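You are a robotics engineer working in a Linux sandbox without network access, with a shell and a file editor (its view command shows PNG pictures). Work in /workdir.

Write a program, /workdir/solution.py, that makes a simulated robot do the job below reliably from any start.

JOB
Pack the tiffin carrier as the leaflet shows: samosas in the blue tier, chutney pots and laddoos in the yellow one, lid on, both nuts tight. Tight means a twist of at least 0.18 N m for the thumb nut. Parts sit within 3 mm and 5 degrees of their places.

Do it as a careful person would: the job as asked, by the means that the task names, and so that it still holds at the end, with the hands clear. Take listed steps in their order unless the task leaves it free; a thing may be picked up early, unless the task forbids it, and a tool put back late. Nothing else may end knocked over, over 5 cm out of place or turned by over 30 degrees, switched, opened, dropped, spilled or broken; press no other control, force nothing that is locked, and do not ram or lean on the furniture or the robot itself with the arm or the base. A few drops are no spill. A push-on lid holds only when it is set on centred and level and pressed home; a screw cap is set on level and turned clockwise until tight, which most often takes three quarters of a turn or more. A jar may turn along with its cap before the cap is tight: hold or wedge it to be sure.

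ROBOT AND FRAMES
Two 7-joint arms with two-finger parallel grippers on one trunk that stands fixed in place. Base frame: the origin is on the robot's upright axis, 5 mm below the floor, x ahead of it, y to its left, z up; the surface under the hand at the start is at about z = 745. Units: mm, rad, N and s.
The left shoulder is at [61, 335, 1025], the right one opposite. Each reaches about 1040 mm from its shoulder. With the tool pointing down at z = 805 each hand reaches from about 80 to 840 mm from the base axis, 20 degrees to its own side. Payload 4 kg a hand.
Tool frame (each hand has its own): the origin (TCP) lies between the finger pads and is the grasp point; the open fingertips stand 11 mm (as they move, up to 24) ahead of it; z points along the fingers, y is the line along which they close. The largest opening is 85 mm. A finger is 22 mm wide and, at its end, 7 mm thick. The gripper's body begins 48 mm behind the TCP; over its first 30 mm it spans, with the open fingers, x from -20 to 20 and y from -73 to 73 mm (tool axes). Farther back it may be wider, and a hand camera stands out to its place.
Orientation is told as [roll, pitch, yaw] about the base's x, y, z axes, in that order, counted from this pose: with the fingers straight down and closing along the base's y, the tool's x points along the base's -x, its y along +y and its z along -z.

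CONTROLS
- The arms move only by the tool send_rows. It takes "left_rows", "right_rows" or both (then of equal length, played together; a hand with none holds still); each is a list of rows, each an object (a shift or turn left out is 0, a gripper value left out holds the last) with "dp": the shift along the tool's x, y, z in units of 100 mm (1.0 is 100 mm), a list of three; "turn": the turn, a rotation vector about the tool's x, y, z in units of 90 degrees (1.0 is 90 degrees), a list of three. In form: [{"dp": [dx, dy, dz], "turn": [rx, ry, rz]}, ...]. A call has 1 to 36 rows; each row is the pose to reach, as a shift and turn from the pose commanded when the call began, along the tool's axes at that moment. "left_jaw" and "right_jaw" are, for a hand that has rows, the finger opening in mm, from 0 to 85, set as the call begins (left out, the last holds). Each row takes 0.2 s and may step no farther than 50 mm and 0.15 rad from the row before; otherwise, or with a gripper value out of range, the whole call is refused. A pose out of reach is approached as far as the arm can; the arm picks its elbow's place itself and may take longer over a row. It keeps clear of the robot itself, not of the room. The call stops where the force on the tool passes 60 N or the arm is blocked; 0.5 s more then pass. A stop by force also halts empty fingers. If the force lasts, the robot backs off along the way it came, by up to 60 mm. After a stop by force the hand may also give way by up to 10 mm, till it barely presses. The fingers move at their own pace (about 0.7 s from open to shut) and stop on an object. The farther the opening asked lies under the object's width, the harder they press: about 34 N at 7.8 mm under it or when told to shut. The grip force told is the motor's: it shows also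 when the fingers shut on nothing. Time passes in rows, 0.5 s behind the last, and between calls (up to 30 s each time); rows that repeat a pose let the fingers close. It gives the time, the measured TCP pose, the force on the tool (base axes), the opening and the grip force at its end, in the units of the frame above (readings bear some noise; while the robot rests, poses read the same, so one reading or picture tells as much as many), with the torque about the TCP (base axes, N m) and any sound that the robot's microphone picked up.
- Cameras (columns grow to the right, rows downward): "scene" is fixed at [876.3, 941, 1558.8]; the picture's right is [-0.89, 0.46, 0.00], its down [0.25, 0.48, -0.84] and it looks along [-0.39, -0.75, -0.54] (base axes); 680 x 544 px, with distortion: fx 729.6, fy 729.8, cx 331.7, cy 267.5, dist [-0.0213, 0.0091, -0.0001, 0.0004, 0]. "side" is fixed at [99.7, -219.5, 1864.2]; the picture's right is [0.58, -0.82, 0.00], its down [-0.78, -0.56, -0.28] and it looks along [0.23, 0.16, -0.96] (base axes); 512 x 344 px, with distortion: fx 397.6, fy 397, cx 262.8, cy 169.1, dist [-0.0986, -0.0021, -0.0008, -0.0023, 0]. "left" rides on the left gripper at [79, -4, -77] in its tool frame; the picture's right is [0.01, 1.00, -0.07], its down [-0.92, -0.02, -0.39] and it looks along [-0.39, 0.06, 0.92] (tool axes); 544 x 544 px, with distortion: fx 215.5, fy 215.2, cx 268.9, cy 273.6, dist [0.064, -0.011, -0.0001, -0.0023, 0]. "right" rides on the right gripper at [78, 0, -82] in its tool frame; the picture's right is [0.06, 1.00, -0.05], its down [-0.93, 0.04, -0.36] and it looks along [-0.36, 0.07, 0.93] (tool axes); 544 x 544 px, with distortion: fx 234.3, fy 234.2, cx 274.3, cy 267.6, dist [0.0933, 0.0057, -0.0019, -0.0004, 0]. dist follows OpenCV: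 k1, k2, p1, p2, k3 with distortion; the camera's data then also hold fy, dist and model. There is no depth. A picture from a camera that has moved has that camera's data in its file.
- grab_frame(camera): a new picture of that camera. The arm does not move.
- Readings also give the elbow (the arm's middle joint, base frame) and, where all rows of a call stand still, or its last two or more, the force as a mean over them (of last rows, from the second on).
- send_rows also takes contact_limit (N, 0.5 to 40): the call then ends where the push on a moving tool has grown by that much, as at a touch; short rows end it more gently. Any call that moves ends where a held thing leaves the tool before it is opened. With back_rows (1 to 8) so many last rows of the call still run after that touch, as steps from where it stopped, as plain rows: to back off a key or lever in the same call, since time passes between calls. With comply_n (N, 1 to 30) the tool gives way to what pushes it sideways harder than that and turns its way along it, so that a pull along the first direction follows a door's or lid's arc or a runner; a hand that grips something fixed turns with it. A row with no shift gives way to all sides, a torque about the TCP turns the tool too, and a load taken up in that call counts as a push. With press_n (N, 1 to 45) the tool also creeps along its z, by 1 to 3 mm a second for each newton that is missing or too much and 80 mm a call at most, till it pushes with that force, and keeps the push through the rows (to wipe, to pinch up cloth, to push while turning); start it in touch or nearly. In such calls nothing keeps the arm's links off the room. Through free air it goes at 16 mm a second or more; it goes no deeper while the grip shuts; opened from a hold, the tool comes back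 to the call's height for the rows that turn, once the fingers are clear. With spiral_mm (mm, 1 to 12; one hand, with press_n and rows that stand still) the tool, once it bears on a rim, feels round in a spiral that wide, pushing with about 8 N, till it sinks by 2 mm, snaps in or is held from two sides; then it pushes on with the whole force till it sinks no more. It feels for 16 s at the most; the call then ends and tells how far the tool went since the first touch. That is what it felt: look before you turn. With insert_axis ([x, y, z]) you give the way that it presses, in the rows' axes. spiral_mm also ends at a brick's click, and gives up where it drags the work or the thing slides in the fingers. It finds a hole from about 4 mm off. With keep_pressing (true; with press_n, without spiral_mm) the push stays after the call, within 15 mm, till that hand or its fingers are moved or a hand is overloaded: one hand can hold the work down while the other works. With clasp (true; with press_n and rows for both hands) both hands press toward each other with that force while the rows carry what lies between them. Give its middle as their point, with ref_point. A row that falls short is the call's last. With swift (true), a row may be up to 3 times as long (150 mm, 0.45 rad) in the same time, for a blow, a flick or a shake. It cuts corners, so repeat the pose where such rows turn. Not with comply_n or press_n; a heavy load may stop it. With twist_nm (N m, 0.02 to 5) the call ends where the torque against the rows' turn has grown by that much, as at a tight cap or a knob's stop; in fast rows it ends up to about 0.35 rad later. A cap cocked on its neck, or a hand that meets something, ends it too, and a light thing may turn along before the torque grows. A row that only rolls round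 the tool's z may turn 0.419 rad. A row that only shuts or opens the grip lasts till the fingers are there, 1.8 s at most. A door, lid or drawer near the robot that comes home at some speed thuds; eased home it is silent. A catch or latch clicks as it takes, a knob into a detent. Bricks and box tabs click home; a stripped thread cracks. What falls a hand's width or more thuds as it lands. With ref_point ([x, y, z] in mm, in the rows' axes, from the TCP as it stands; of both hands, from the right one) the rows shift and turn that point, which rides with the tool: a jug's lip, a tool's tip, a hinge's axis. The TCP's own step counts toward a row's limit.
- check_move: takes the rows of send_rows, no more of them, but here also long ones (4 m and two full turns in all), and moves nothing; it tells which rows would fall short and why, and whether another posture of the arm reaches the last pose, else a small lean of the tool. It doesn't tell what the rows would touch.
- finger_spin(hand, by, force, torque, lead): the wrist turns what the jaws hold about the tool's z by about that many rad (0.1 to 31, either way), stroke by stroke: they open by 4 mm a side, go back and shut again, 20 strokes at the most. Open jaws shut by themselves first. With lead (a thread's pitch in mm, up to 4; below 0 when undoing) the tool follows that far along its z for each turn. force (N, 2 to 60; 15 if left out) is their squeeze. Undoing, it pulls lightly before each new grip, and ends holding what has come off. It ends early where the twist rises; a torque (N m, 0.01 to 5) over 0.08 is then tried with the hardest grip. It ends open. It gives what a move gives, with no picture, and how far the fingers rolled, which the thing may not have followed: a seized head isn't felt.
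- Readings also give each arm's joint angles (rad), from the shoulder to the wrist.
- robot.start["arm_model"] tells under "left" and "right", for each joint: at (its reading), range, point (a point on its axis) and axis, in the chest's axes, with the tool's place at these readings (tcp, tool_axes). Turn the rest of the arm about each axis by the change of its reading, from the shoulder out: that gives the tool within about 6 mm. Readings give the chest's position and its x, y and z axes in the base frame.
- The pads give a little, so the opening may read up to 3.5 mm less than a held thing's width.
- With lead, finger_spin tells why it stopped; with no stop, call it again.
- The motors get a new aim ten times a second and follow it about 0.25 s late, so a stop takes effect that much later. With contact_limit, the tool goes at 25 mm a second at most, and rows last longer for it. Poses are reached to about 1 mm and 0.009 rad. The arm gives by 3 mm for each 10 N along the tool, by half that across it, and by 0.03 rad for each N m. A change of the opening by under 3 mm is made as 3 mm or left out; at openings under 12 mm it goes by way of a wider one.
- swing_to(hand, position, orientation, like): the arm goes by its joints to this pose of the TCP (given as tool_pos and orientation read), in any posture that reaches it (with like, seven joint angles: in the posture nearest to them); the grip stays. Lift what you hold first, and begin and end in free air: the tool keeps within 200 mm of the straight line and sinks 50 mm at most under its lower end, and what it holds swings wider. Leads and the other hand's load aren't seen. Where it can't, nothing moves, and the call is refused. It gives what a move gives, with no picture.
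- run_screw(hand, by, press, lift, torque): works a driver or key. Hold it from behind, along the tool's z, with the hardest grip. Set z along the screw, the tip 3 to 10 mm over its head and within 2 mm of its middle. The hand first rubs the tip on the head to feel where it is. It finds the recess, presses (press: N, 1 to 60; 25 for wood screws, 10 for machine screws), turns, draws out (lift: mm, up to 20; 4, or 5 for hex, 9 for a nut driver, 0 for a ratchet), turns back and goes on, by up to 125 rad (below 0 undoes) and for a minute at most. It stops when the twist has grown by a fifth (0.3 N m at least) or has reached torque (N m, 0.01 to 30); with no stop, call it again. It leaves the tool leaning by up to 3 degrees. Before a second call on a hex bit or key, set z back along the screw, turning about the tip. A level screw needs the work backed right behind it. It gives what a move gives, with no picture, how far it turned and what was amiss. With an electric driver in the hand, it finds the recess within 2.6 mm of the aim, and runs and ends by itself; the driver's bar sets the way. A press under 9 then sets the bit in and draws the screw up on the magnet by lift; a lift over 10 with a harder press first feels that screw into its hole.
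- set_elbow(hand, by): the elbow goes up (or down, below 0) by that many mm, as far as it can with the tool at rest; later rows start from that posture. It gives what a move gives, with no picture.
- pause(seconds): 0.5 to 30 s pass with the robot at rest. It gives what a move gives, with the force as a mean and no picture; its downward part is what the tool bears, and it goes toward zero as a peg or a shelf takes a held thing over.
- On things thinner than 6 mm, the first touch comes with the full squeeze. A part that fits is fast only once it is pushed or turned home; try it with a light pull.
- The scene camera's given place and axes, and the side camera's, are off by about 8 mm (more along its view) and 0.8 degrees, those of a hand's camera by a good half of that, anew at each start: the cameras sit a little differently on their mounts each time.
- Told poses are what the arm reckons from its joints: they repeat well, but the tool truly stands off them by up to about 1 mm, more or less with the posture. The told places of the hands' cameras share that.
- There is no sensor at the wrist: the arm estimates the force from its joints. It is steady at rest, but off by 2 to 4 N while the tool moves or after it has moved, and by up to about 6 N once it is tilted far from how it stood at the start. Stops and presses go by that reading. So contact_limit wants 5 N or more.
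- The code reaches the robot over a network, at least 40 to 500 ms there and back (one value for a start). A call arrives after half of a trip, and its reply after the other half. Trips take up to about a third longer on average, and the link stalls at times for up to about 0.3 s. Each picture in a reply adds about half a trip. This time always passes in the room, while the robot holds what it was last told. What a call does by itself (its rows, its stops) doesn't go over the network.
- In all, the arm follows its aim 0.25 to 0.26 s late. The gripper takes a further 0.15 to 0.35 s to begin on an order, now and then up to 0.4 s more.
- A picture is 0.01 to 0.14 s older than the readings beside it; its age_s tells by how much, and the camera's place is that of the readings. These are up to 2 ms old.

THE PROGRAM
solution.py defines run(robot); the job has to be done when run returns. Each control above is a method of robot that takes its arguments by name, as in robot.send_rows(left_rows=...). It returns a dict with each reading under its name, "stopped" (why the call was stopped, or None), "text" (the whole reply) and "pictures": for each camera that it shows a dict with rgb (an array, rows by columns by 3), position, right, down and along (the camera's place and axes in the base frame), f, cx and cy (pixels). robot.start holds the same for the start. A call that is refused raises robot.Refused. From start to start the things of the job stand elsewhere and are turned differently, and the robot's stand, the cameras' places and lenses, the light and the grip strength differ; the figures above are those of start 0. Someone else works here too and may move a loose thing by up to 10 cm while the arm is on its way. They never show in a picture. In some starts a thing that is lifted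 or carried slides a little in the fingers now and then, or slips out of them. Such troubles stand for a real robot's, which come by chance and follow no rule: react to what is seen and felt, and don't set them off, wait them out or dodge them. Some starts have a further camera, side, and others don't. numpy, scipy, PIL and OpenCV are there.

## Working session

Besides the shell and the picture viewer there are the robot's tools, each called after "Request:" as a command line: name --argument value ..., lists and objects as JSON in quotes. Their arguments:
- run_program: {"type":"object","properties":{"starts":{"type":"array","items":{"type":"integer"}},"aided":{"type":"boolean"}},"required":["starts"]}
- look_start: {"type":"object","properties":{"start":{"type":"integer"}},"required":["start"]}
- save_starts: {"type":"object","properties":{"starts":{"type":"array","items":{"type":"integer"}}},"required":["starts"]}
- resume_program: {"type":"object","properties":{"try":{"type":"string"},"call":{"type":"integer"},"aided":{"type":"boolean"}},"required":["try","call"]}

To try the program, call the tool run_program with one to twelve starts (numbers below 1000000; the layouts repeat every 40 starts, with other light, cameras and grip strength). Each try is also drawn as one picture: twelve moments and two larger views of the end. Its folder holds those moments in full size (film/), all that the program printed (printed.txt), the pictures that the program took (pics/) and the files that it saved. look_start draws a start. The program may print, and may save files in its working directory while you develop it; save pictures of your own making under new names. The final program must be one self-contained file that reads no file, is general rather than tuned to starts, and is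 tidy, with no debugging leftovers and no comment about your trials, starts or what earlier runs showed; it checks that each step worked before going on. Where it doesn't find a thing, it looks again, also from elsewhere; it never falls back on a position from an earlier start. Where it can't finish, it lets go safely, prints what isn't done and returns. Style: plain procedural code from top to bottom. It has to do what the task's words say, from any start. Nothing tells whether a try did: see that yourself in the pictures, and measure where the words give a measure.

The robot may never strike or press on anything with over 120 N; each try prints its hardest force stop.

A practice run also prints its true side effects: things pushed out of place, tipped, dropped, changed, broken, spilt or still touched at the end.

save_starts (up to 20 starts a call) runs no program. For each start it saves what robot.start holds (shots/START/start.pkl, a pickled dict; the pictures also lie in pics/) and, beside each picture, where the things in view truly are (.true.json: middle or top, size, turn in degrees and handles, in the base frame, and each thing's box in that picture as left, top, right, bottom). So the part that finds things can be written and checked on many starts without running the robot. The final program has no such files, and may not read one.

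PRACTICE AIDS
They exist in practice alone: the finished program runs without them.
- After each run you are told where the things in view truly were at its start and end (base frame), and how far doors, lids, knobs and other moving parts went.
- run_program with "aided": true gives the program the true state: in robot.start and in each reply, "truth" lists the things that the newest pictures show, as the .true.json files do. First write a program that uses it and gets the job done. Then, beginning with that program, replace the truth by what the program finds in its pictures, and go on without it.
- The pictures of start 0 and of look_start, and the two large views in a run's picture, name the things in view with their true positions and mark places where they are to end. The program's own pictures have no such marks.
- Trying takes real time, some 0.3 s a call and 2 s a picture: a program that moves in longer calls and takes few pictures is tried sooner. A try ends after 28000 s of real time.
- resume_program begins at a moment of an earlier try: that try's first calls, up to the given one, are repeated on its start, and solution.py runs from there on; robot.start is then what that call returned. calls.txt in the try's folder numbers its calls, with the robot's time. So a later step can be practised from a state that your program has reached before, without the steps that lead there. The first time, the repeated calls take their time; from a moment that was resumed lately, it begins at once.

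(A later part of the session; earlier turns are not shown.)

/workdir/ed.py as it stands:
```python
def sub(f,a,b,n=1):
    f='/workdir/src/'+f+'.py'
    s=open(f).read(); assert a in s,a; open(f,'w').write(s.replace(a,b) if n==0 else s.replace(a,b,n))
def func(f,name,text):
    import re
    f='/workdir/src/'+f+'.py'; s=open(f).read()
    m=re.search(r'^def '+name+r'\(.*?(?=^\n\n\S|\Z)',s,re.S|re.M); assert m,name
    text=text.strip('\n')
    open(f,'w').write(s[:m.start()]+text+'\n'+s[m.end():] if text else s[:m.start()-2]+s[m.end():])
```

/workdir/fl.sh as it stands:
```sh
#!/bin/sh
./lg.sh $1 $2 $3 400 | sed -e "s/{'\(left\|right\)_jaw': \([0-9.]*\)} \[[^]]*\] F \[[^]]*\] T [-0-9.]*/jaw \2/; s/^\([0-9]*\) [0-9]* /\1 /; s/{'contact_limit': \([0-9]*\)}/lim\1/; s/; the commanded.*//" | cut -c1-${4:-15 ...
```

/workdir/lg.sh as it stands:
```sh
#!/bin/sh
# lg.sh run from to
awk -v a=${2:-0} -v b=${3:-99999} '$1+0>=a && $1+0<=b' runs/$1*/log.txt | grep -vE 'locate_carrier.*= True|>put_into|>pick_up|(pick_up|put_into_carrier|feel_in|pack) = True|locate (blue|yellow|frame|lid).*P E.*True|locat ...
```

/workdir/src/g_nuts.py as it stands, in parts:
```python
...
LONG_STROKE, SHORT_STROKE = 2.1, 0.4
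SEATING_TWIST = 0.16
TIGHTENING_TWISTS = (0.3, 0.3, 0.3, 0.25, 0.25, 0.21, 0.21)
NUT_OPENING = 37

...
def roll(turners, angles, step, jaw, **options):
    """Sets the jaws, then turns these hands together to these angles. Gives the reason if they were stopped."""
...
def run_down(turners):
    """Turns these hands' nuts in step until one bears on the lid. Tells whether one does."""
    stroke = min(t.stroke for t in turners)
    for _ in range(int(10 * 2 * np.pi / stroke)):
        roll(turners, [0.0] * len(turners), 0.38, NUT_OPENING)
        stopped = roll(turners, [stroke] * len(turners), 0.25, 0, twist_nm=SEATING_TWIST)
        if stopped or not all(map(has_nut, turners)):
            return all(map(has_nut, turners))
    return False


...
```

```bash
cd /workdir && cat src/a_head.py src/f_job.py; cat old/g_nuts_spin.py
```

```text
"""Packs the tiffin carrier: blue tier, samosas, yellow tier, pots, laddoos, lid, nuts.

Lengths are in mm and angles in rad. The parts' shapes are given at a nominal size; their true
size, their places and the height of the board are measured with the hand cameras.
A thing's pose is the middle of its underside (p) and its axes (R).
"""
from types import SimpleNamespace

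import cv2
import numpy as np
from scipy.spatial.transform import Rotation

HANDS = ("left", "right")
SIDE = {"left": 1, "right": -1}
OTHER = {"left": "right", "right": "left"}
SHOULDER = {hand: np.array([60.0, 330.0 * SIDE[hand], 1025.0]) for hand in HANDS}
UP = np.array([0.0, 0.0, 1.0])
FINGERS_DOWN = np.diag([-1.0, 1.0, -1.0])
CAMERA_MOUNT = np.array([80.0, 0.0, -79.0])
UPPER_ARM, FOREARM, HAND_LENGTH = 421.0, 314.0, 309.5

state = SimpleNamespace()


# ---------------------------------------------------------------- geometry

def norm(v):
    return np.linalg.norm(v, axis=-1)


def heading(angle):
    return np.array([np.cos(angle), np.sin(angle), 0.0])


def bearing(v):
    return np.arctan2(v[1], v[0])


def wrap(angle, period=2 * np.pi):
    return (angle + period / 2) % period - period / 2


def rotation(vector):
    return cv2.Rodrigues(np.asarray(vector, float))[0]


def rotation_vector(R):
    return Rotation.from_matrix(R).as_rotvec()


def spin(angle):
    return rotation(angle * UP)


def lean_of(axis):
    """The rotation vector that tips the vertical onto this axis."""
    return heading(bearing(axis) + np.pi / 2) * np.arctan2(norm(axis[:2]), axis[2])


def tool_axes(yaw, lean=(0, 0, 0)):
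    """The axes of a tool that points down, leans by a rotation vector and is then turned by yaw."""
    return spin(yaw) @ rotation(lean) @ FINGERS_DOWN


def yaw_and_lean(R):
    lean = lean_of(-R[:, 2])
    yaw = bearing(rotation(-lean) @ -R[:, 0])
    return yaw, spin(-yaw) @ lean


# ---------------------------------------------------------------- taking and setting down

TWO_VIEWS = ((0.1, -0.28), (0.1, 0.28))


def holds(hand, grip):
    """Whether the thing is in the hand: a firm grip is felt, a light one is checked in a picture."""
    if grip.name not in DELICATE:
        return squeeze(hand) > 3 and max(1.5, grip.width - 6) < opening(hand) < grip.width + 6
    fit_in_hand(hand, [picture(hand)])
    return state.held.score > 0.4


def close_gently(hand, width, steps):
    """Closes a little farther with each of the steps (mm under the width) until the fingers just bear.

    Asked for a millimetre less than a thing's width, the jaws would press hard enough to crush it.
    """
    for number, step in enumerate(steps):
        set_jaw(hand, width - step + 3.4)
        set_jaw(hand, width - step)
        forces = []
        for _ in range(3):
            send(hand, [state.aim[hand]])
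            forces.append(squeeze(hand))
        if np.mean(forces) > max(0.9 - 0.3 * number, 0.35):
            return True
    return False


def close_on(hand, grip):
    """Shuts the jaws, as hard as the thing bears. Tells whether they met it."""
    if grip.name in DELICATE:
        return close_gently(hand, grip.width, np.arange(0.35, 2, 0.25))
    set_jaw(hand, grip.width - 4 if grip.name == "nut" else 0)
    return holds(hand, grip)


def pick_up(thing, way):
    """Looks at a thing once more and takes it. Tells whether it is in the hand."""
    hand, grip = way.hand, way.grip
    local_p, local_R = (grip.p - middle(thing)) @ thing.R, thing.R.T @ grip.R
    sides = sorted((-0.42, 0.42), key=lambda s: abs(apart(view_place(thing.p, grip.R, 0.05, s), SHOULDER[hand]) - 450))
    slopes = [(0.1, 0.6 * s) for s in sides] if thing.kind in LARGE else [(0.05, sides[0])]
    pics = pictures_of(hand, middle(thing), slopes, grip.R)
    above = grip.p - grip.R[:, 2] * (75 if thing.kind == "frame" else 55)
    if not travel(hand, above, grip.R, grip.take):
        return False
    pics.append(picture(hand))
    if not locate(thing, pics) or agreement(thing, pics[-1:], 2) < 0.4:
        if not locate(thing, pics[-1:]) and not locate(thing, look_round(hand, thing.p)):
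            forget(thing)
        return False
    check_neighbours(thing, pics)
    p, R = middle(thing) + thing.R @ local_p, thing.R @ local_R
    if norm(p - grip.p) > 6 or norm(rotation_vector(R @ grip.R.T)) > 0.09 or clearance(p, R, grip.width, grip.take, obstacles(thing, p)) < -1:
        return False
    move(hand, p - 32 * R[:, 2], R)
    if move(hand, p, step=3.5, contact_limit=6):
        blocked = norm(measured(hand)[0] - p) > 4
        move_by(hand, -R[:, 2] * (40 if blocked else 1.5))
        if blocked:
            return False
    if close_on(hand, grip):
        p1, R1 = measured(hand)
        offset = (p - p1) @ R1 * [0 if grip.name == "cross" else 1, 0, 1]
        state.held, state.in_hand = thing, ((thing.p - p) @ R + offset, R.T @ thing.R)
        move_by(hand, 30 * UP, step=8)
        return still_held(hand, grip)
    set_jaw(hand, grip.take)
    move_by(hand, -R[:, 2] * 40)
    return False


def look_round(hand, p):
    """Wide pictures of the surroundings of a place."""
    pics = []
    for amount in (1.5, 3.0, 4.5):
        outward = (p - SHOULDER[hand]) * [1, 1, 0]
        q = SHOULDER[hand] + outward * np.clip(norm(outward), 260, 620) / norm(outward)
        q[2] = cruise_height() + 50
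        if travel(hand, q, wound(hand, q, amount)):
            pics.append(picture(hand))
    return pics


def still_held(hand, grip):
    """Whether the thing is still in the hand. If it has slipped out, looks for it on the board below."""
    thing = state.held
    p, R = follow_hand(hand)
    if holds(hand, grip):
        return True
    state.held = None
    move(hand, np.r_[p[:2], max(p[2], cruise_height())], jaw=grip.take)
    thing.p[2] = state.board
    if not locate(thing, look_round(hand, thing.p)):
        forget(thing)
    return False


def fit_in_hand(hand, pics):
    """Measures how the held thing sits in the fingers; the last picture is from the present pose."""
    thing = state.held
    p, R = follow_hand(hand)
    views = [SimpleNamespace(**{**vars(pics[-1]), "image": pic.image}) for pic in pics]
    steady, slid = (make_thing(thing.kind, thing.p, thing.R) for _ in range(2))
    fit([steady], views, (2.5, 1.5, 1, 1), shift=(1, 1, 0.1), tipping=0.02 if thing.kind in LARGE else 1e-4, turning=0.02)
    fit([slid], views, (10, 7, 4, 2.5, 1.5, 1), shift=(5, 5, 1), tipping=1e-4 if thing.kind == "laddoo" else 0.03, turning=0.1)
    steady.score, slid.score = (agreement(t, views, 0.8) for t in (steady, slid))
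    best = slid if slid.score > steady.score + 0.15 else steady
    thing.p, thing.R, thing.score = best.p, best.R, best.score
    state.in_hand = (thing.p - p) @ R, R.T @ thing.R
    return best is steady


def follow_hand(hand):
    """Updates the held thing's pose from the tool's, which it gives."""
    p, R = measured(hand)
    state.held.p, state.held.R = p + R @ state.in_hand[0], R @ state.in_hand[1]
    return p, R


def tool_at_place(way):
    """The tool's pose that has the held thing in its place."""
    offset, axes = state.in_hand
    place, R = way.place, way.R
    lean = lean_of(R @ axes[:, 2])
    if norm(lean) < 0.4:
        R = rotation(-lean) @ R
    if place.yaw is not None:
        R = spin(wrap(bearing(place.anchor.R[:, 0]) + place.yaw - bearing(R @ axes[:, 0]), SHAPES[state.held.kind].period)) @ R
    placed = make_thing(state.held.kind, at(place.anchor, place.local), R @ axes)
    return placed.p - R @ offset + (placed.p[2] - lowest(placed)) * UP, R


def let_go(hand, grip):
    p, R = follow_hand(hand)
    state.held = None
    set_jaw(hand, grip.release)
    move_by(hand, -R[:, 2] * 24, step=8)


def set_down(way):
    """Sets the held thing on the board. Tells whether it was held until then."""
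    hand, thing = way.hand, state.held
    p, R = tool_at_place(way)
    if not travel(hand, p + 45 * UP, R) and holds(hand, way.grip):
        travel(hand, p + 45 * UP, R)
    if not still_held(hand, way.grip):
        return False
    fit_in_hand(hand, [picture(hand)])
    p, R = tool_at_place(way)
    if not move(hand, p + 4 * UP, R, step=5, contact_limit=7):
        move(hand, p, step=1, contact_limit=5)
    let_go(hand, way.grip)
    return locate(thing, pictures_of(hand, middle(thing), TWO_VIEWS, tool_axes(yaw_and_lean(R)[0])))


def height_above(hand, p):
    return measured(hand)[0][2] - p[2]


def feel_in(way, p, R, entry):
    """Lowers a part over the rods, trying round about where it comes to rest on their tips.

    entry is how far above its place it would come to rest then. Tells whether it went in.
    """
    hand = way.hand
    lever = ROD_SPAN if state.held.kind in LARGE else 0.0
    for attempt in range(14):
        offset = 0.8 * np.sqrt(attempt) * heading(2.4 * attempt)
        twist = 0.006 * (0, 0, 1, -1)[attempt % 4] * (attempt > 5)
        settle(hand, p + offset + (entry + 4) * UP, spin(twist) @ R, lever)
        move_by(hand, -(height_above(hand, p) - entry + 5) * UP, step=1, contact_limit=5)
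        if not holds(hand, way.grip):
            return False
        if height_above(hand, p) < entry - 3.2:
            if entry > 12:
                move_by(hand, -(height_above(hand, p) - 4) * UP, step=3, contact_limit=9)
            move_by(hand, -(height_above(hand, p) + 1.5) * UP, step=1, contact_limit=6)
            if height_above(hand, p) < 5.5:
                return True
        move_by(hand, (entry + 5 - height_above(hand, p)) * UP, step=6)
    return False


def put_into_carrier(way):
    """Brings the held thing to its place in the carrier. Tells whether it was let go there."""
    hand, thing = way.hand, state.held
    top = state.stack[-1]
    large = thing.kind in LARGE
    pics = pictures_of(hand, middle(top), [(-0.2, 0)] if large else TWO_VIEWS, way.R)
    if not still_held(hand, way.grip) or not pics:
        return False
    fit_in_hand(hand, pics)
    blank_out(pics[-1], at(thing, np.vstack([SHAPES[thing.kind].parts[0][0], SHAPES[thing.kind].surface]) * [1.03, 1.03, 1]))
    for pic in pics:
        pic.free = pics[-1].free
    if not (agreement(top, pics, 2, details=False) > 0.4 if large else locate_carrier(pics)):
        state.carrier_lost = True
        return False
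    entry = state.scale * {"samosa": 13, "laddoo": 13, "pot": 8.9, "nut": 7.8}.get(
        thing.kind, ROD_TOP - SEAT.get(thing.kind, 0) - EAR_UNDERSIDE.get(thing.kind, 0))
    p, R = tool_at_place(way)
    there = travel(hand, p + (entry + 12) * UP, R)
    if not still_held(hand, way.grip) or not there:
        return False
    p, R = tool_at_place(way)
    if thing.kind in DELICATE:
        p = p + min(drop_height(p, R, way.grip, obstacles(thing, p)), 14) * UP
        settle(hand, p + 11 * UP, R, 20)
        move_by(hand, -height_above(hand, p) * UP, step=1.5, contact_limit=5)
    elif not feel_in(way, p, R, entry):
        still_held(hand, way.grip)
        return False
    let_go(hand, way.grip)
    return True


def nudge(thing, place):
    """Slides food that lies in its quarter into its exact place. Tells whether it is there."""
    way = plan_nudge(thing, place)
    if way is None or not travel(way.hand, way.p + 30 * UP, way.R, way.width + 6):
        return False
    hand = way.hand
    if agreement(thing, [picture(hand)], 2) > 0.4:
        settle(hand, way.p + 9 * UP, way.R, 20)
        if not move_by(hand, -height_above(hand, way.p) * UP, step=1.5, contact_limit=5):
            close_gently(hand, way.width, np.arange(0, 8, 0.6))
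            for gain in (1.0, 0.8, 0.6):
                move(hand, state.aim[hand][0] + gain * (way.goal - measured(hand)[0]), way.goal_R, step=1)
            set_jaw(hand, opening(hand) + 4)
        move_by(hand, 24 * UP, step=6)
    inspect(hand, thing.kind)
    return thing.packed


def shift_aside(thing, places):
    """Moves a thing to one of these places on the board. Tells whether it is there."""
    way = plan(thing, places)
    return way is not None and pick_up(thing, way) and set_down(way)


# ---------------------------------------------------------------- the steps of the job

def places_for(kind):
    """Where the leaflet shows such things."""
    if kind in LARGE:
        return [make_place(the("frame"), SEAT[kind] * UP, yaw=0.0)]
    if kind == "nut":
        return [make_place(the("frame"), (side * ROD_SPAN, 0, SEAT["nut"] + 6)) for side in (-1, 1)]
    angles = np.radians({"samosa": (45, 135, 225, 315), "pot": (45, 225), "laddoo": (135, 315)}[kind])
    points = [QUARTER_RADIUS[kind] * heading(a) + TIER_FLOOR * UP for a in angles]
    if kind == "samosa":
        return [make_place(the("blue"), p, yaw=a) for p, a in zip(points, angles)]
    return [make_place(the("yellow"), p, closing=a + np.pi / 2) for p, a in zip(points, angles)]


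def off_place(thing, place):
    return norm(thing.p - at(place.anchor, place.local))


def sits_in(thing, place):
    """Whether a thing is in its place, within the job's limits less a margin for measuring."""
    error = thing.p - at(place.anchor, place.local)
    turn = 0 if place.yaw is None else wrap(bearing(thing.R[:, 0]) - bearing(place.anchor.R[:, 0]) - place.yaw,
                                            SHAPES[thing.kind].period)
    share = min(0.6 + 0.1 * (state.setbacks + thing.packed), 1.0)
    low, high = {"nut": (-9, 6), "laddoo": (-3.5, 2.4 * share)}.get(thing.kind, (-3.5, 3.5))
    angle = max(abs(turn), 0.7 * tilt(thing))
    return norm(error[:2]) < 3 * share and low < error[2] < high and angle < np.radians(5) * share


def look_at_carrier(hand, R=None):
    """Takes close pictures of the carrier and finds it in them; searches if it is gone. Gives the pictures."""
    for attempt in range(3):
        before = state.stack[-1].p
        pics = pictures_of(hand, middle(state.stack[-1]), TWO_VIEWS, R)
        if locate_carrier(pics):
            if apart(before, state.stack[-1].p) < 15:
                state.carrier_lost = False
                return pics
        elif not locate_carrier(look_round(hand, before)):
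            locate_carrier(survey("left") + survey("right"))
    return []


def inspect(hand, kind):
    """Looks into the carrier and notes which things of a kind sit in their places."""
    near = [t for t in state.things if t.kind == kind and apart(t.p, the("frame").p) < 100]
    if kind in LARGE:
        for part in near:
            pics = pictures_of(hand, middle(part), TWO_VIEWS)
            frame = make_thing("frame", the("frame").p, the("frame").R)
            if locate(part, pics):
                frame.p[:2], frame.R = part.p[:2], spin(bearing(part.R[:, 0]))
                if apart(frame.p, the("frame").p) < 8 and sits_in(part, make_place(frame, SEAT[kind] * UP, 0.0)):
                    part.packed, part.R = True, frame.R
                    state.stack.append(part)
                    locate_carrier(pics)
        return
    pics = look_at_carrier(hand)
    for thing in near:
        if kind in SOFT and not thing.packed:
            thing.p[2] = at(state.stack[-1], TIER_FLOOR * UP)[2]
        if locate(thing, pics):
            thing.packed = any(sits_in(thing, place) for place in places_for(kind))


def check_lie(laddoo):
    """Looks closely at a laddoo that may not stand on its flat side: lying on any other, it stands higher."""
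    if tilt(laddoo) > 0.05 or not -2.5 < off_floor(laddoo) < 1.3:
        pics = views_round(laddoo)
        if locate(laddoo, pics):
            find_lie(laddoo, pics)


def pack(kind):
    """Puts all things of a kind into their places. Tells whether they are there."""
    state.setbacks = 0
    dead_ends = []
    for _ in range(4 * COUNT[kind] + 12):
        if state.carrier_lost:
            look_at_carrier(min(HANDS, key=lambda h: apart(SHOULDER[h], the("frame").p)))
        packed = [t for t in state.things if t.kind == kind and t.packed]
        loose = [t for t in state.things if t.kind == kind and not t.packed]
        if len(packed) == COUNT[kind]:
            return True
        if not loose:
            if not search(kind) and missing(kind) + len(packed) == COUNT[kind]:
                return False
            continue
        loose.sort(key=lambda t: apart(t.p, the("frame").p))
        thing = loose[state.setbacks // 4 % len(loose)]
        state.setbacks = 0 if advance(thing, dead_ends) else state.setbacks + 1
        if state.setbacks % 4 == 3 and apart(thing.p, the("frame").p) > 100:
            state.doubted.append(thing)
            forget(thing)
            search(kind)
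    return False


def advance(thing, dead_ends):
    """Packs a thing, or else sets it down nearer upright or within better reach. Tells whether that worked."""
    if thing.kind == "laddoo":
        check_lie(thing)
    others = [t for t in state.things if t.kind == thing.kind and t is not thing]
    places = [place for place in places_for(thing.kind) if all(off_place(t, place) > 25 for t in others)]
    nearest = min(places, key=lambda place: off_place(thing, place))
    if thing.kind in SOFT and off_place(thing, nearest) < 9 and tilt(thing) < 0.5:
        return nudge(thing, nearest)
    if tilt(thing) < 0.08:
        way = plan(thing, places)
        if way is not None:
            return carry_in(thing, way)
        dead_ends.append(thing.p)
    return shift_aside(thing, free_spots(thing, avoid=dead_ends))


def carry_in(thing, way):
    """Takes a thing, puts it into the carrier and checks it there. If it won't go in, sets it down again."""
    if thing.kind in LARGE and not look_at_carrier(way.hand, way.R):
        return False
    origin = thing.p.copy()
    if not pick_up(thing, way):
        return False
    if put_into_carrier(way):
        inspect(way.hand, thing.kind)
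    elif state.held is not None:
        way.place, way.R = make_place(make_thing("board", origin, np.eye(3)), (0, 0, 0)), way.grip.R
        set_down(way)
    return thing.packed


def handy(frame, limit):
    """Whether both hands reach all over the frame, and each has a rod on its own side."""
    rods = sorted(at(frame, [(-ROD_SPAN, 0, 0), (ROD_SPAN, 0, 0)]), key=lambda p: -p[1])
    return (stretch(frame.p) < limit and abs(frame.R[0, 0]) < 0.6
            and all(apart(rod, SHOULDER[hand]) < limit + 25 for rod, hand in zip(rods, HANDS)))


def in_the_way(frame):
    """The things that a frame in this pose, with the tiers on it, would touch or nearly touch."""
    edge = at(frame, np.vstack([lathe([(TIER_RADIUS, 0), (45, 0), (15, 0)], sides=24), box((-97, 97), (-9, 9), (0,))]))
    return [t for t in state.things if t.kind != "frame" and apart(t.p, frame.p) < 230 and distance_to(t, edge).min() < 10]


def set_up_frame():
    """Makes sure that the frame stands where both hands can work on it; moves it no more than it must."""
    state.setbacks = 0
    for _ in range(12):
        if missing("frame") and not search("frame"):
            return False
        frame = the("frame")
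        if handy(frame, 655):
            frame.packed = True
            state.stack = [frame]
            return True
        yaw = bearing(frame.R[:, 0])
        least = np.clip(wrap(yaw - np.pi / 2, np.pi), -0.5, 0.5)
        options = [make_thing("frame", p, spin(np.pi / 2 + a)) for p in board_grid(20) for a in (least, -0.5, 0, 0.5)]
        options = [(goal, in_the_way(goal)) for goal in options if handy(goal, 642)]
        if not options:
            return False
        goal, blockers = min(options, key=lambda o: apart(o[0].p, frame.p) + 30 * abs(wrap(bearing(o[0].R[:, 0]) - yaw, np.pi))
                             + sum(500 if t.kind in LARGE else 70 for t in o[1]))
        if blockers:
            thing = blockers[state.setbacks % len(blockers)]
            done = shift_aside(thing, free_spots(thing, [goal]))
        else:
            done = shift_aside(frame, [spot_on_board(goal.p, bearing(goal.R[:, 0]))])
        state.setbacks = 0 if done else state.setbacks + 1
    return False


# ---------------------------------------------------------------- tightening the nuts

THREAD_PITCH = 1.0
SEATING_TWIST = 0.14
TIGHTENING_TWISTS = (0.33, 0.33, 0.33, 0.33, 0.25, 0.25, 0.21, 0.21)


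def nut_gap(nut):
    return nut.p[2] - middle(the("lid"))[2]


def nut_hold(nut, R):
    """The TCP's place with the fingertips round a nut on its rod, a little above the lid."""
    tip = np.r_[nut.p[:2], middle(the("lid"))[2] + 5]
    slant = norm(lean_of(-R[:, 2]))
    return tip + 6 * np.tan(slant) * heading(bearing(R[:, 2])) - R[:, 2] * fingertip(GRIP["nut"][0])


def steadying_axes(hand, nut):
    """The axes of a hand that holds one nut and leans away, so that the other hand can turn freely; or None."""
    outward = bearing(nut.p - the("lid").p)
    options = [rotation(lean * heading(outward + swing + np.pi / 2)) @ tool_axes(outward + swing + flip)
               for swing in (0, -0.35, 0.35) for lean, flip in ((0.45, np.pi), (0.6, np.pi), (0.8, 0))]
    options = [R for R in options if within_reach(hand, nut_hold(nut, R), R)]
    return options[state.setbacks % len(options)] if options else None


def turning_axes(hand, nut):
    """The axes of the turning hand: its jaws close along the lid's rim, so that the carrier can't swing out of them."""
    outward = bearing(nut.p - the("lid").p)
    return min((tool_axes(outward + flip) for flip in (0, np.pi)), key=lambda R: abs(winding(hand, nut.p, R) - 3))


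def take_nut(hand, nut, R):
    """Grips a nut on its rod while the other hand stays where it is. Tells whether it is held."""
    p = nut_hold(nut, R) - state.correction[hand][2]
    state.resting.discard(hand)
    if not cross(hand, p - 40 * R[:, 2], R, 40):
        return False
    settle(hand, p - 24 * R[:, 2], R)
    if move_by(hand, 24 * R[:, 2], step=3, contact_limit=6):
        return False
    return close_on(hand, SimpleNamespace(name="nut", width=GRIP["nut"][0] * state.scale))


def leave_nut(hand):
    if hand not in state.resting:
        set_jaw(hand, 40)
        move_by(hand, -40 * state.aim[hand][1][:, 2], step=8)


def spin_nut(hand, nut, angle, twist):
    """Turns a nut on by up to this angle. Tells whether the twist was reached, and whether the fingers kept the nut."""
    p, R = state.aim[hand]
    reply = state.robot.finger_spin(hand=hand, by=float(angle), force=35, torque=twist, lead=THREAD_PITCH)
    state.reading = reply
    state.aim[hand] = measured(hand)
    nut.turns += reply["fingers rolled"] / (2 * np.pi)
    back = wrist_turn(hand, p, R)
    send(hand, [(p, spin(a) @ R) for a in np.linspace(-back, 0, int(abs(back) / 0.14) + 2)], jaw=38)
    reached = "torque asked" in reply["text"]
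    return reached, reached or not reply["stopped"]


def run_down(hand, nut, goal):
    """Turns a nut till it bears on the lid or has made goal turns. Tells whether the fingers kept it."""
    for _ in range(3):
        if not nut.seated and nut.turns < goal - 0.05:
            nut.seated, kept = spin_nut(hand, nut, 2 * np.pi * min(goal - nut.turns, 2), SEATING_TWIST)
            if not kept:
                return False
    return True


def pull_tight(hand, nut):
    """Tightens a seated nut in short strokes, since slipping fingers would wander off it in long ones.

    Where the pads slip before the full twist, a lower one, still above what the job asks, has to hold.
    """
    proofs = 0
    for twist in TIGHTENING_TWISTS:
        reached, kept = spin_nut(hand, nut, 0.45, twist)
        proofs += reached
        if proofs == 2 or not kept:
            break
    nut.seated = nut.tight = proofs == 2
    return nut.tight


def work_on_nut(hand, nuts):
    """Turns one nut while the other hand steadies the carrier by the other. Tells whether that went well."""
    helper, nut, other = OTHER[hand], nuts[hand], nuts[OTHER[hand]]
    goal = nut.turns + 2 if other.seated else max(5.0, other.turns + 0.9)
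    R = steadying_axes(helper, other)
    done = (R is not None and take_nut(helper, other, R) and take_nut(hand, nut, turning_axes(hand, nut))
            and run_down(hand, nut, goal))
    if done and nut.seated and other.seated:
        done = pull_tight(hand, nut)
    leave_nut(hand)
    leave_nut(helper)
    return done


def look_at_nuts(hand, nuts):
    """Finds the carrier and notes which nuts are on their rods. Tells whether both are."""
    lid = the("lid")
    views = [tool_axes(bearing(lid.R[:, 0]) + side * np.pi / 2) for side in (-1, 1)]
    for R in sorted(views, key=lambda R: abs(winding(hand, lid.p, R) - 3)):
        pics = look_at_carrier(hand, R)
        for nut in nuts.values():
            nut.packed = locate(nut, pics) and any(off_place(nut, place) < 9 for place in places_for("nut"))
        if all(nut.packed for nut in nuts.values()):
            return True
    return False


def tighten_nuts():
    """Runs the nuts down by turns, since one alone would lever the lid up. Tells whether both are tight."""
    nuts = dict(zip(HANDS, sorted((t for t in state.things if t.kind == "nut"), key=lambda t: -t.p[1])))
    for nut in nuts.values():
        nut.turns, nut.seated, nut.tight = 0.0 if nut_gap(nut) > 3.5 else 5.0, False, False
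    state.setbacks = 0
    for _ in range(14):
        hand = min(HANDS, key=lambda h: (nuts[h].tight, nuts[h].seated, nuts[h].turns))
        if state.setbacks > 4 or not look_at_nuts(OTHER[hand], nuts):
            return False
        for nut in nuts.values():
            nut.turns = min(nut.turns, max(9.5 - nut_gap(nut) / THREAD_PITCH, 0))
            if nut_gap(nut) > 3:
                nut.seated = nut.tight = False
        if all(nut.tight for nut in nuts.values()):
            return True
        state.setbacks = 0 if work_on_nut(hand, nuts) else state.setbacks + 1
    return False
```

```bash
cd /workdir && python3 - <<'E'
from ed import *
f='src/g_nuts.py'
sub(f,"""SEATING_TWIST = 0.16
TIGHTENING_TWISTS = (0.3, 0.3, 0.3, 0.25, 0.25, 0.21, 0.21)
""","""SEATING_TWIST = 0.25
TIGHTENING_TWISTS = (0.3,) * 7 + (0.25,) * 4
""")
sub(f,"[stroke] * len(turners), 0.25, 0","[stroke] * len(turners), 0.22, 0")
func(f,'pull_tight','''def withstands(turner, twist):
    """Whether a nut stops three strokes in a row with this twist; one alone might be noise in the reading.

    The strokes are short, since slipping fingers would wander off the nut in long ones.
    """
    return all("torque" in (roll([turner], [turner.angle + SHORT_STROKE], 0.04, 0, twist_nm=twist) or "") for _ in range(3))


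def pull_tight(turners):
    """Runs the nuts down and tries each one's twist while the other hand steadies the carrier. Tells whether both held."""
    loose = turners
    for twist in TIGHTENING_TWISTS:
        if not run_down(loose):
            return False
        starts = [0.0 if t.hand == "left" else t.stroke - SHORT_STROKE for t in turners]
        roll(turners, starts, 0.38, NUT_OPENING)
        roll(turners, starts, 0.38, 0)
        if not all(map(has_nut, turners)):
            return False
        loose = [t for t in loose if not withstands(t, twist)]
        if not loose:
            return True
    return False
''')
E
ls runs | tail -12; grep -n "feel_in" runs/031_start3/log.txt | head; cat ev.py
```

```text
028_start3
028_start42
028_start6
029_start12
030_start12
031_start1
031_start12
031_start13
031_start17
031_start2
031_start3
032_start0
39:75 144 p30     >feel_in way(right c15 cross lean0.00 to frame[ 518.5 -115.3  764. ]) [ 518.7 -115.5  794.4]  72.14490084652387
44:83 162 p30     feel_in = True 
168:280 446 p83     >feel_in way(right c10 cross lean0.00 to frame[ 518.6 -114.5  805.3]) [ 518.  -113.8  835.7]  31.242236264021727
172:286 458 p83     feel_in = False 
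import sys,glob,pickle,numpy as np
np.set_printoptions(precision=1,suppress=True,linewidth=200)
def hd(a): return np.array([np.cos(a),np.sin(a)])
def errs(tr,s):
    g=lambda n:[q for q in tr if q['name']==n]; out={}
    for n,tier,angs,r in (('samosa','blue tier',(45,135,225,315),42.2),('chutney pot','yellow tier',(45,225),43.35),('laddoo','yellow tier',(135,315),43.0)):
        T=g(tier)
        if not T: continue
        T=T[0]
        for q in g(n):
            c=np.array(q['centre'][:2],float)-T['centre'][:2]; y=q['yaw']+90
            if n=='samosa': c-=5.65*s*hd(np.radians(y))
            if np.hypot(*c)>75 or not -12<q['centre'][2]-T['centre'][2]<8: continue
            a=min(angs,key=lambda a:np.hypot(*(c-r*s*hd(np.radians(a+T['yaw']))))); b=np.radians(a+T['yaw']); e=c-r*s*hd(b)
            out[n[0]+str(a)]=np.array([e@hd(b),e@hd(b+np.pi/2),(y-a-T['yaw']+60)%120-60 if n=='samosa' else 0,q['tilt']])
    return out
for pat in sys.argv[1:]:
  for d in sorted(glob.glob('/workdir/runs/'+pat+('' if 'start' in pat else '*'))):
    P,S=pickle.load(open(d+'/dbg.pkl','rb')); last={}; hist={}; ev=[]
    for c in P:
        for k,e in errs(c['truth'],S['scale']).items():
            if k in last and (np.hypot(*(e-last[k])[:2])>2.3 or abs(e-last[k])[2:].max()>2.5): ev.append('  call %d %s %s -> %s'%(c['call'],k,last[k],e)); hist[k]=[]; last[k]=e
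            last.setdefault(k,e); hist.setdefault(k,[]).append(e)
    F={k:np.mean(v[-12:],0) for k,v in hist.items()}
    print(d[14:],' '.join('%s %.1f/%.0f%s'%(k[0],np.hypot(*e[:2]),abs(e[2:]).max(),'!!' if np.hypot(*e[:2])>2.7 or abs(e[2:]).max()>4 else '') for k,e in F.items()))
    if ev: print('\n'.join(ev[:12]))Traceback (most recent call last):
  File "<stdin>", line 3, in <module>
  File "/workdir/ed.py", line 3, in sub
    s=open(f).read(); assert a in s,a; open(f,'w').write(s.replace(a,b) if n==0 else s.replace(a,b,n))
      ~~~~^^^
FileNotFoundError: [Errno 2] No such file or directory: '/workdir/src/src/g_nuts.py.py'
```

```bash
cd /workdir && cat ed.py; python3 - <<'E'
from ed import *
f='g_nuts'
sub(f,"""SEATING_TWIST = 0.16
TIGHTENING_TWISTS = (0.3, 0.3, 0.3, 0.25, 0.25, 0.21, 0.21)
""","""SEATING_TWIST = 0.25
TIGHTENING_TWISTS = (0.3,) * 7 + (0.25,) * 4
""")
sub(f,"[stroke] * len(turners), 0.25, 0","[stroke] * len(turners), 0.22, 0")
func(f,'pull_tight','''def withstands(turner, twist):
    """Whether a nut stops three strokes in a row with this twist; one alone might be noise in the reading.

    The strokes are short, since slipping fingers would wander off the nut in long ones.
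    """
    return all("torque" in (roll([turner], [turner.angle + SHORT_STROKE], 0.04, 0, twist_nm=twist) or "") for _ in range(3))


def pull_tight(turners):
    """Runs the nuts down and tries each one's twist while the other hand steadies the carrier. Tells whether both held."""
    loose = turners
    for twist in TIGHTENING_TWISTS:
        if not run_down(loose):
            return False
        starts = [0.0 if t.hand == "left" else t.stroke - SHORT_STROKE for t in turners]
        roll(turners, starts, 0.38, NUT_OPENING)
        roll(turners, starts, 0.38, 0)
        if not all(map(has_nut, turners)):
            return False
        loose = [t for t in loose if not withstands(t, twist)]
        if not loose:
            return True
    return False
''')
E
./fl.sh 031_start3 262 345 200 | head -60; sed -n 39,45p runs/031_start3/log.txt | cut -c1-200
```

```text
def sub(f,a,b,n=1):
    f='/workdir/src/'+f+'.py'
    s=open(f).read(); assert a in s,a; open(f,'w').write(s.replace(a,b) if n==0 else s.replace(a,b,n))
def func(f,name,text):
    import re
    f='/workdir/src/'+f+'.py'; s=open(f).read()
    m=re.search(r'^def '+name+r'\(.*?(?=^\n\n\S|\Z)',s,re.S|re.M); assert m,name
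    text=text.strip('\n')
    open(f,'w').write(s[:m.start()]+text+'\n'+s[m.end():] if text else s[:m.start()-2]+s[m.end():])
263 p77 locate samosa[546.3 -146.3 767.4] y-48.0 t0.0 s0.89P E[0.6 -0.5 -1. 0. 0. ] [2] = True 
263 p77 locate samosa[548.9 -85.9 768.1] y39.5 t0.0 s0.90 E[-0.1 0.4 -0.3 -0.5 0. ] [2] = True 
263 p77 locate samosa[490.2 -81.9 767.9] y-107.8 t0.0 s0.93P E[0.4 0.5 -0.4 0.2 0. ] [2] = True 
263 p77 locate samosa[486.9 -142.4 767.8] y101.2 t0.0 s0.90P E[-0.2 -0.7 -0.5 0.2 0. ] [2] = True 
263 p77 inspect right samosa = None [-0.5 -0.3 -1.2]P [-1.3 0.2 -0.5]P [-0.9 -1.1 -0.7]P [-1.5 0.2 -0.8]P REL aim[0.2 0.3 -10.9] fall[0.8 0.5 11.4]
263 p77 >pack yellow
263 p77 plan yellow[361.1 -394.5 756.1] y87.8 t0.0 s0.80 E[0.1 -0.5 -0.4 -0.2 0. ] [1] = way(right c10 cross lean0.00 to frame[517.8 -114.4 804.8]) 
273 p82 locate yellow[361.2 -394.3 756.3] y88.0 t0.0 s0.76 E[0.2 -0.3 -0.3 -0. 0. ] [3] = True 
275 p82 . r lim6 [361.8, -394.2, 786.5] F [-0.1, 0.2, -2.0] T -0.02 w 36.0 0.1 
279 p83 fit_in_hand right [1] = True yellow[436.3 -22.2 897. ] y86.9 t0.7 s0.82 E[0.5 -0.4 -0.6 -0.1 0. ] in[0.8 0. 30.4]
280 p83 >feel_in way(right c10 cross lean0.00 to frame[518.6 -114.5 805.3]) [518. -113.8 835.7] 31.242236264021727
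281 p83 . r {} [518.1, -113.4, 871.1] F [-1.3, 0.6, 0.2] T -0.07 w 0.0 39.3 STOP 5 (right hand): the held thing left the tool
285 p83 settle right [518. -113.8 870.9] 86.0 = None e[-0.2 -0.5 0.3] [-1.9 0.1 -1.2]
286 p83 . r lim5 [518.1, -114.0, 862.0] F [0.4, -0.9, 1.7] T -0.04 w 0.0 38.9 
286 p83 feel_in = False 
287 p83 . r jaw 35.5 w 36.0 0.0 
293 p86 look_round right [518.7 -114.8 756.1] = [3] 
293 p86 locate yellow[518.7 -114.8 756.1] y86.7 t0.1 s0.82 E[3.7 -4.7 -50.4 -0.3 4. ] [3] = False 
293 p86 forget yellow[518.7 -114.8 756.1] y86.7 t0.1 s0.82 E[3.7 -4.7 -50.4 -0.3 4. ] = None 
293 p86 put_into_carrier = False 
293 p86 >search yellow
301 p89 . l jaw 50.0 w 50.4 0.0 
310 p93 . r jaw 50.0 w 50.0 0.1 
311 p94 locate blue[518.3 -114.3 764.5] y87.0 t0.0 s0.71P E[1.3 -2.3 -0. -0. 0. ] [8] = False 
311 p94 locate_carrier [8] = False frame[518.6 -114.5 757. ] y86.8 t0.0 s0.77P E[2.6 -3.5 0.2 -0.2 0. ]
319 p97 . l jaw 50.0 w 50.4 0.0 
328 p101 . r jaw 50.0 w 50.0 0.0 
329 p102 locate blue[518.3 -114.3 764.5] y87.0 t0.0 s0.71P E[1.3 -2.3 -0. -0. 0. ] [16] = False 
329 p102 locate_carrier [16] = False frame[518.6 -114.5 757. ] y86.8 t0.0 s0.77P E[2.6 -3.5 0.2 -0.2 0. ]
337 p105 . l jaw 50.0 w 50.4 0.1 
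75 144 p30     >feel_in way(right c15 cross lean0.00 to frame[ 518.5 -115.3  764. ]) [ 518.7 -115.5  794.4]  72.14490084652387
80 152 p30       settle right [ 518.7 -115.5  870.6]  86.0 = None e[-0.2  0.1  0.3] [-3.3 -1.4 -0.7]
81 152 p30       . r {'contact_limit': 5} [519.0, -114.9, 861.0] F [1.2, 0.3, -1.2] T 0.05  w 25.2 48.5 
82 155 p30       . r {'contact_limit': 9} [519.0, -115.5, 798.7] F [1.5, 0.5, -0.1] T 0.07  w 25.2 48.8 
83 160 p30       . r {'contact_limit': 6} [519.2, -115.1, 794.5] F [0.7, 0.8, 4.6] T 0.1  w 25.2 48.9 
83 162 p30     feel_in = True 
85 166 p30   put_into_carrier = True 
```

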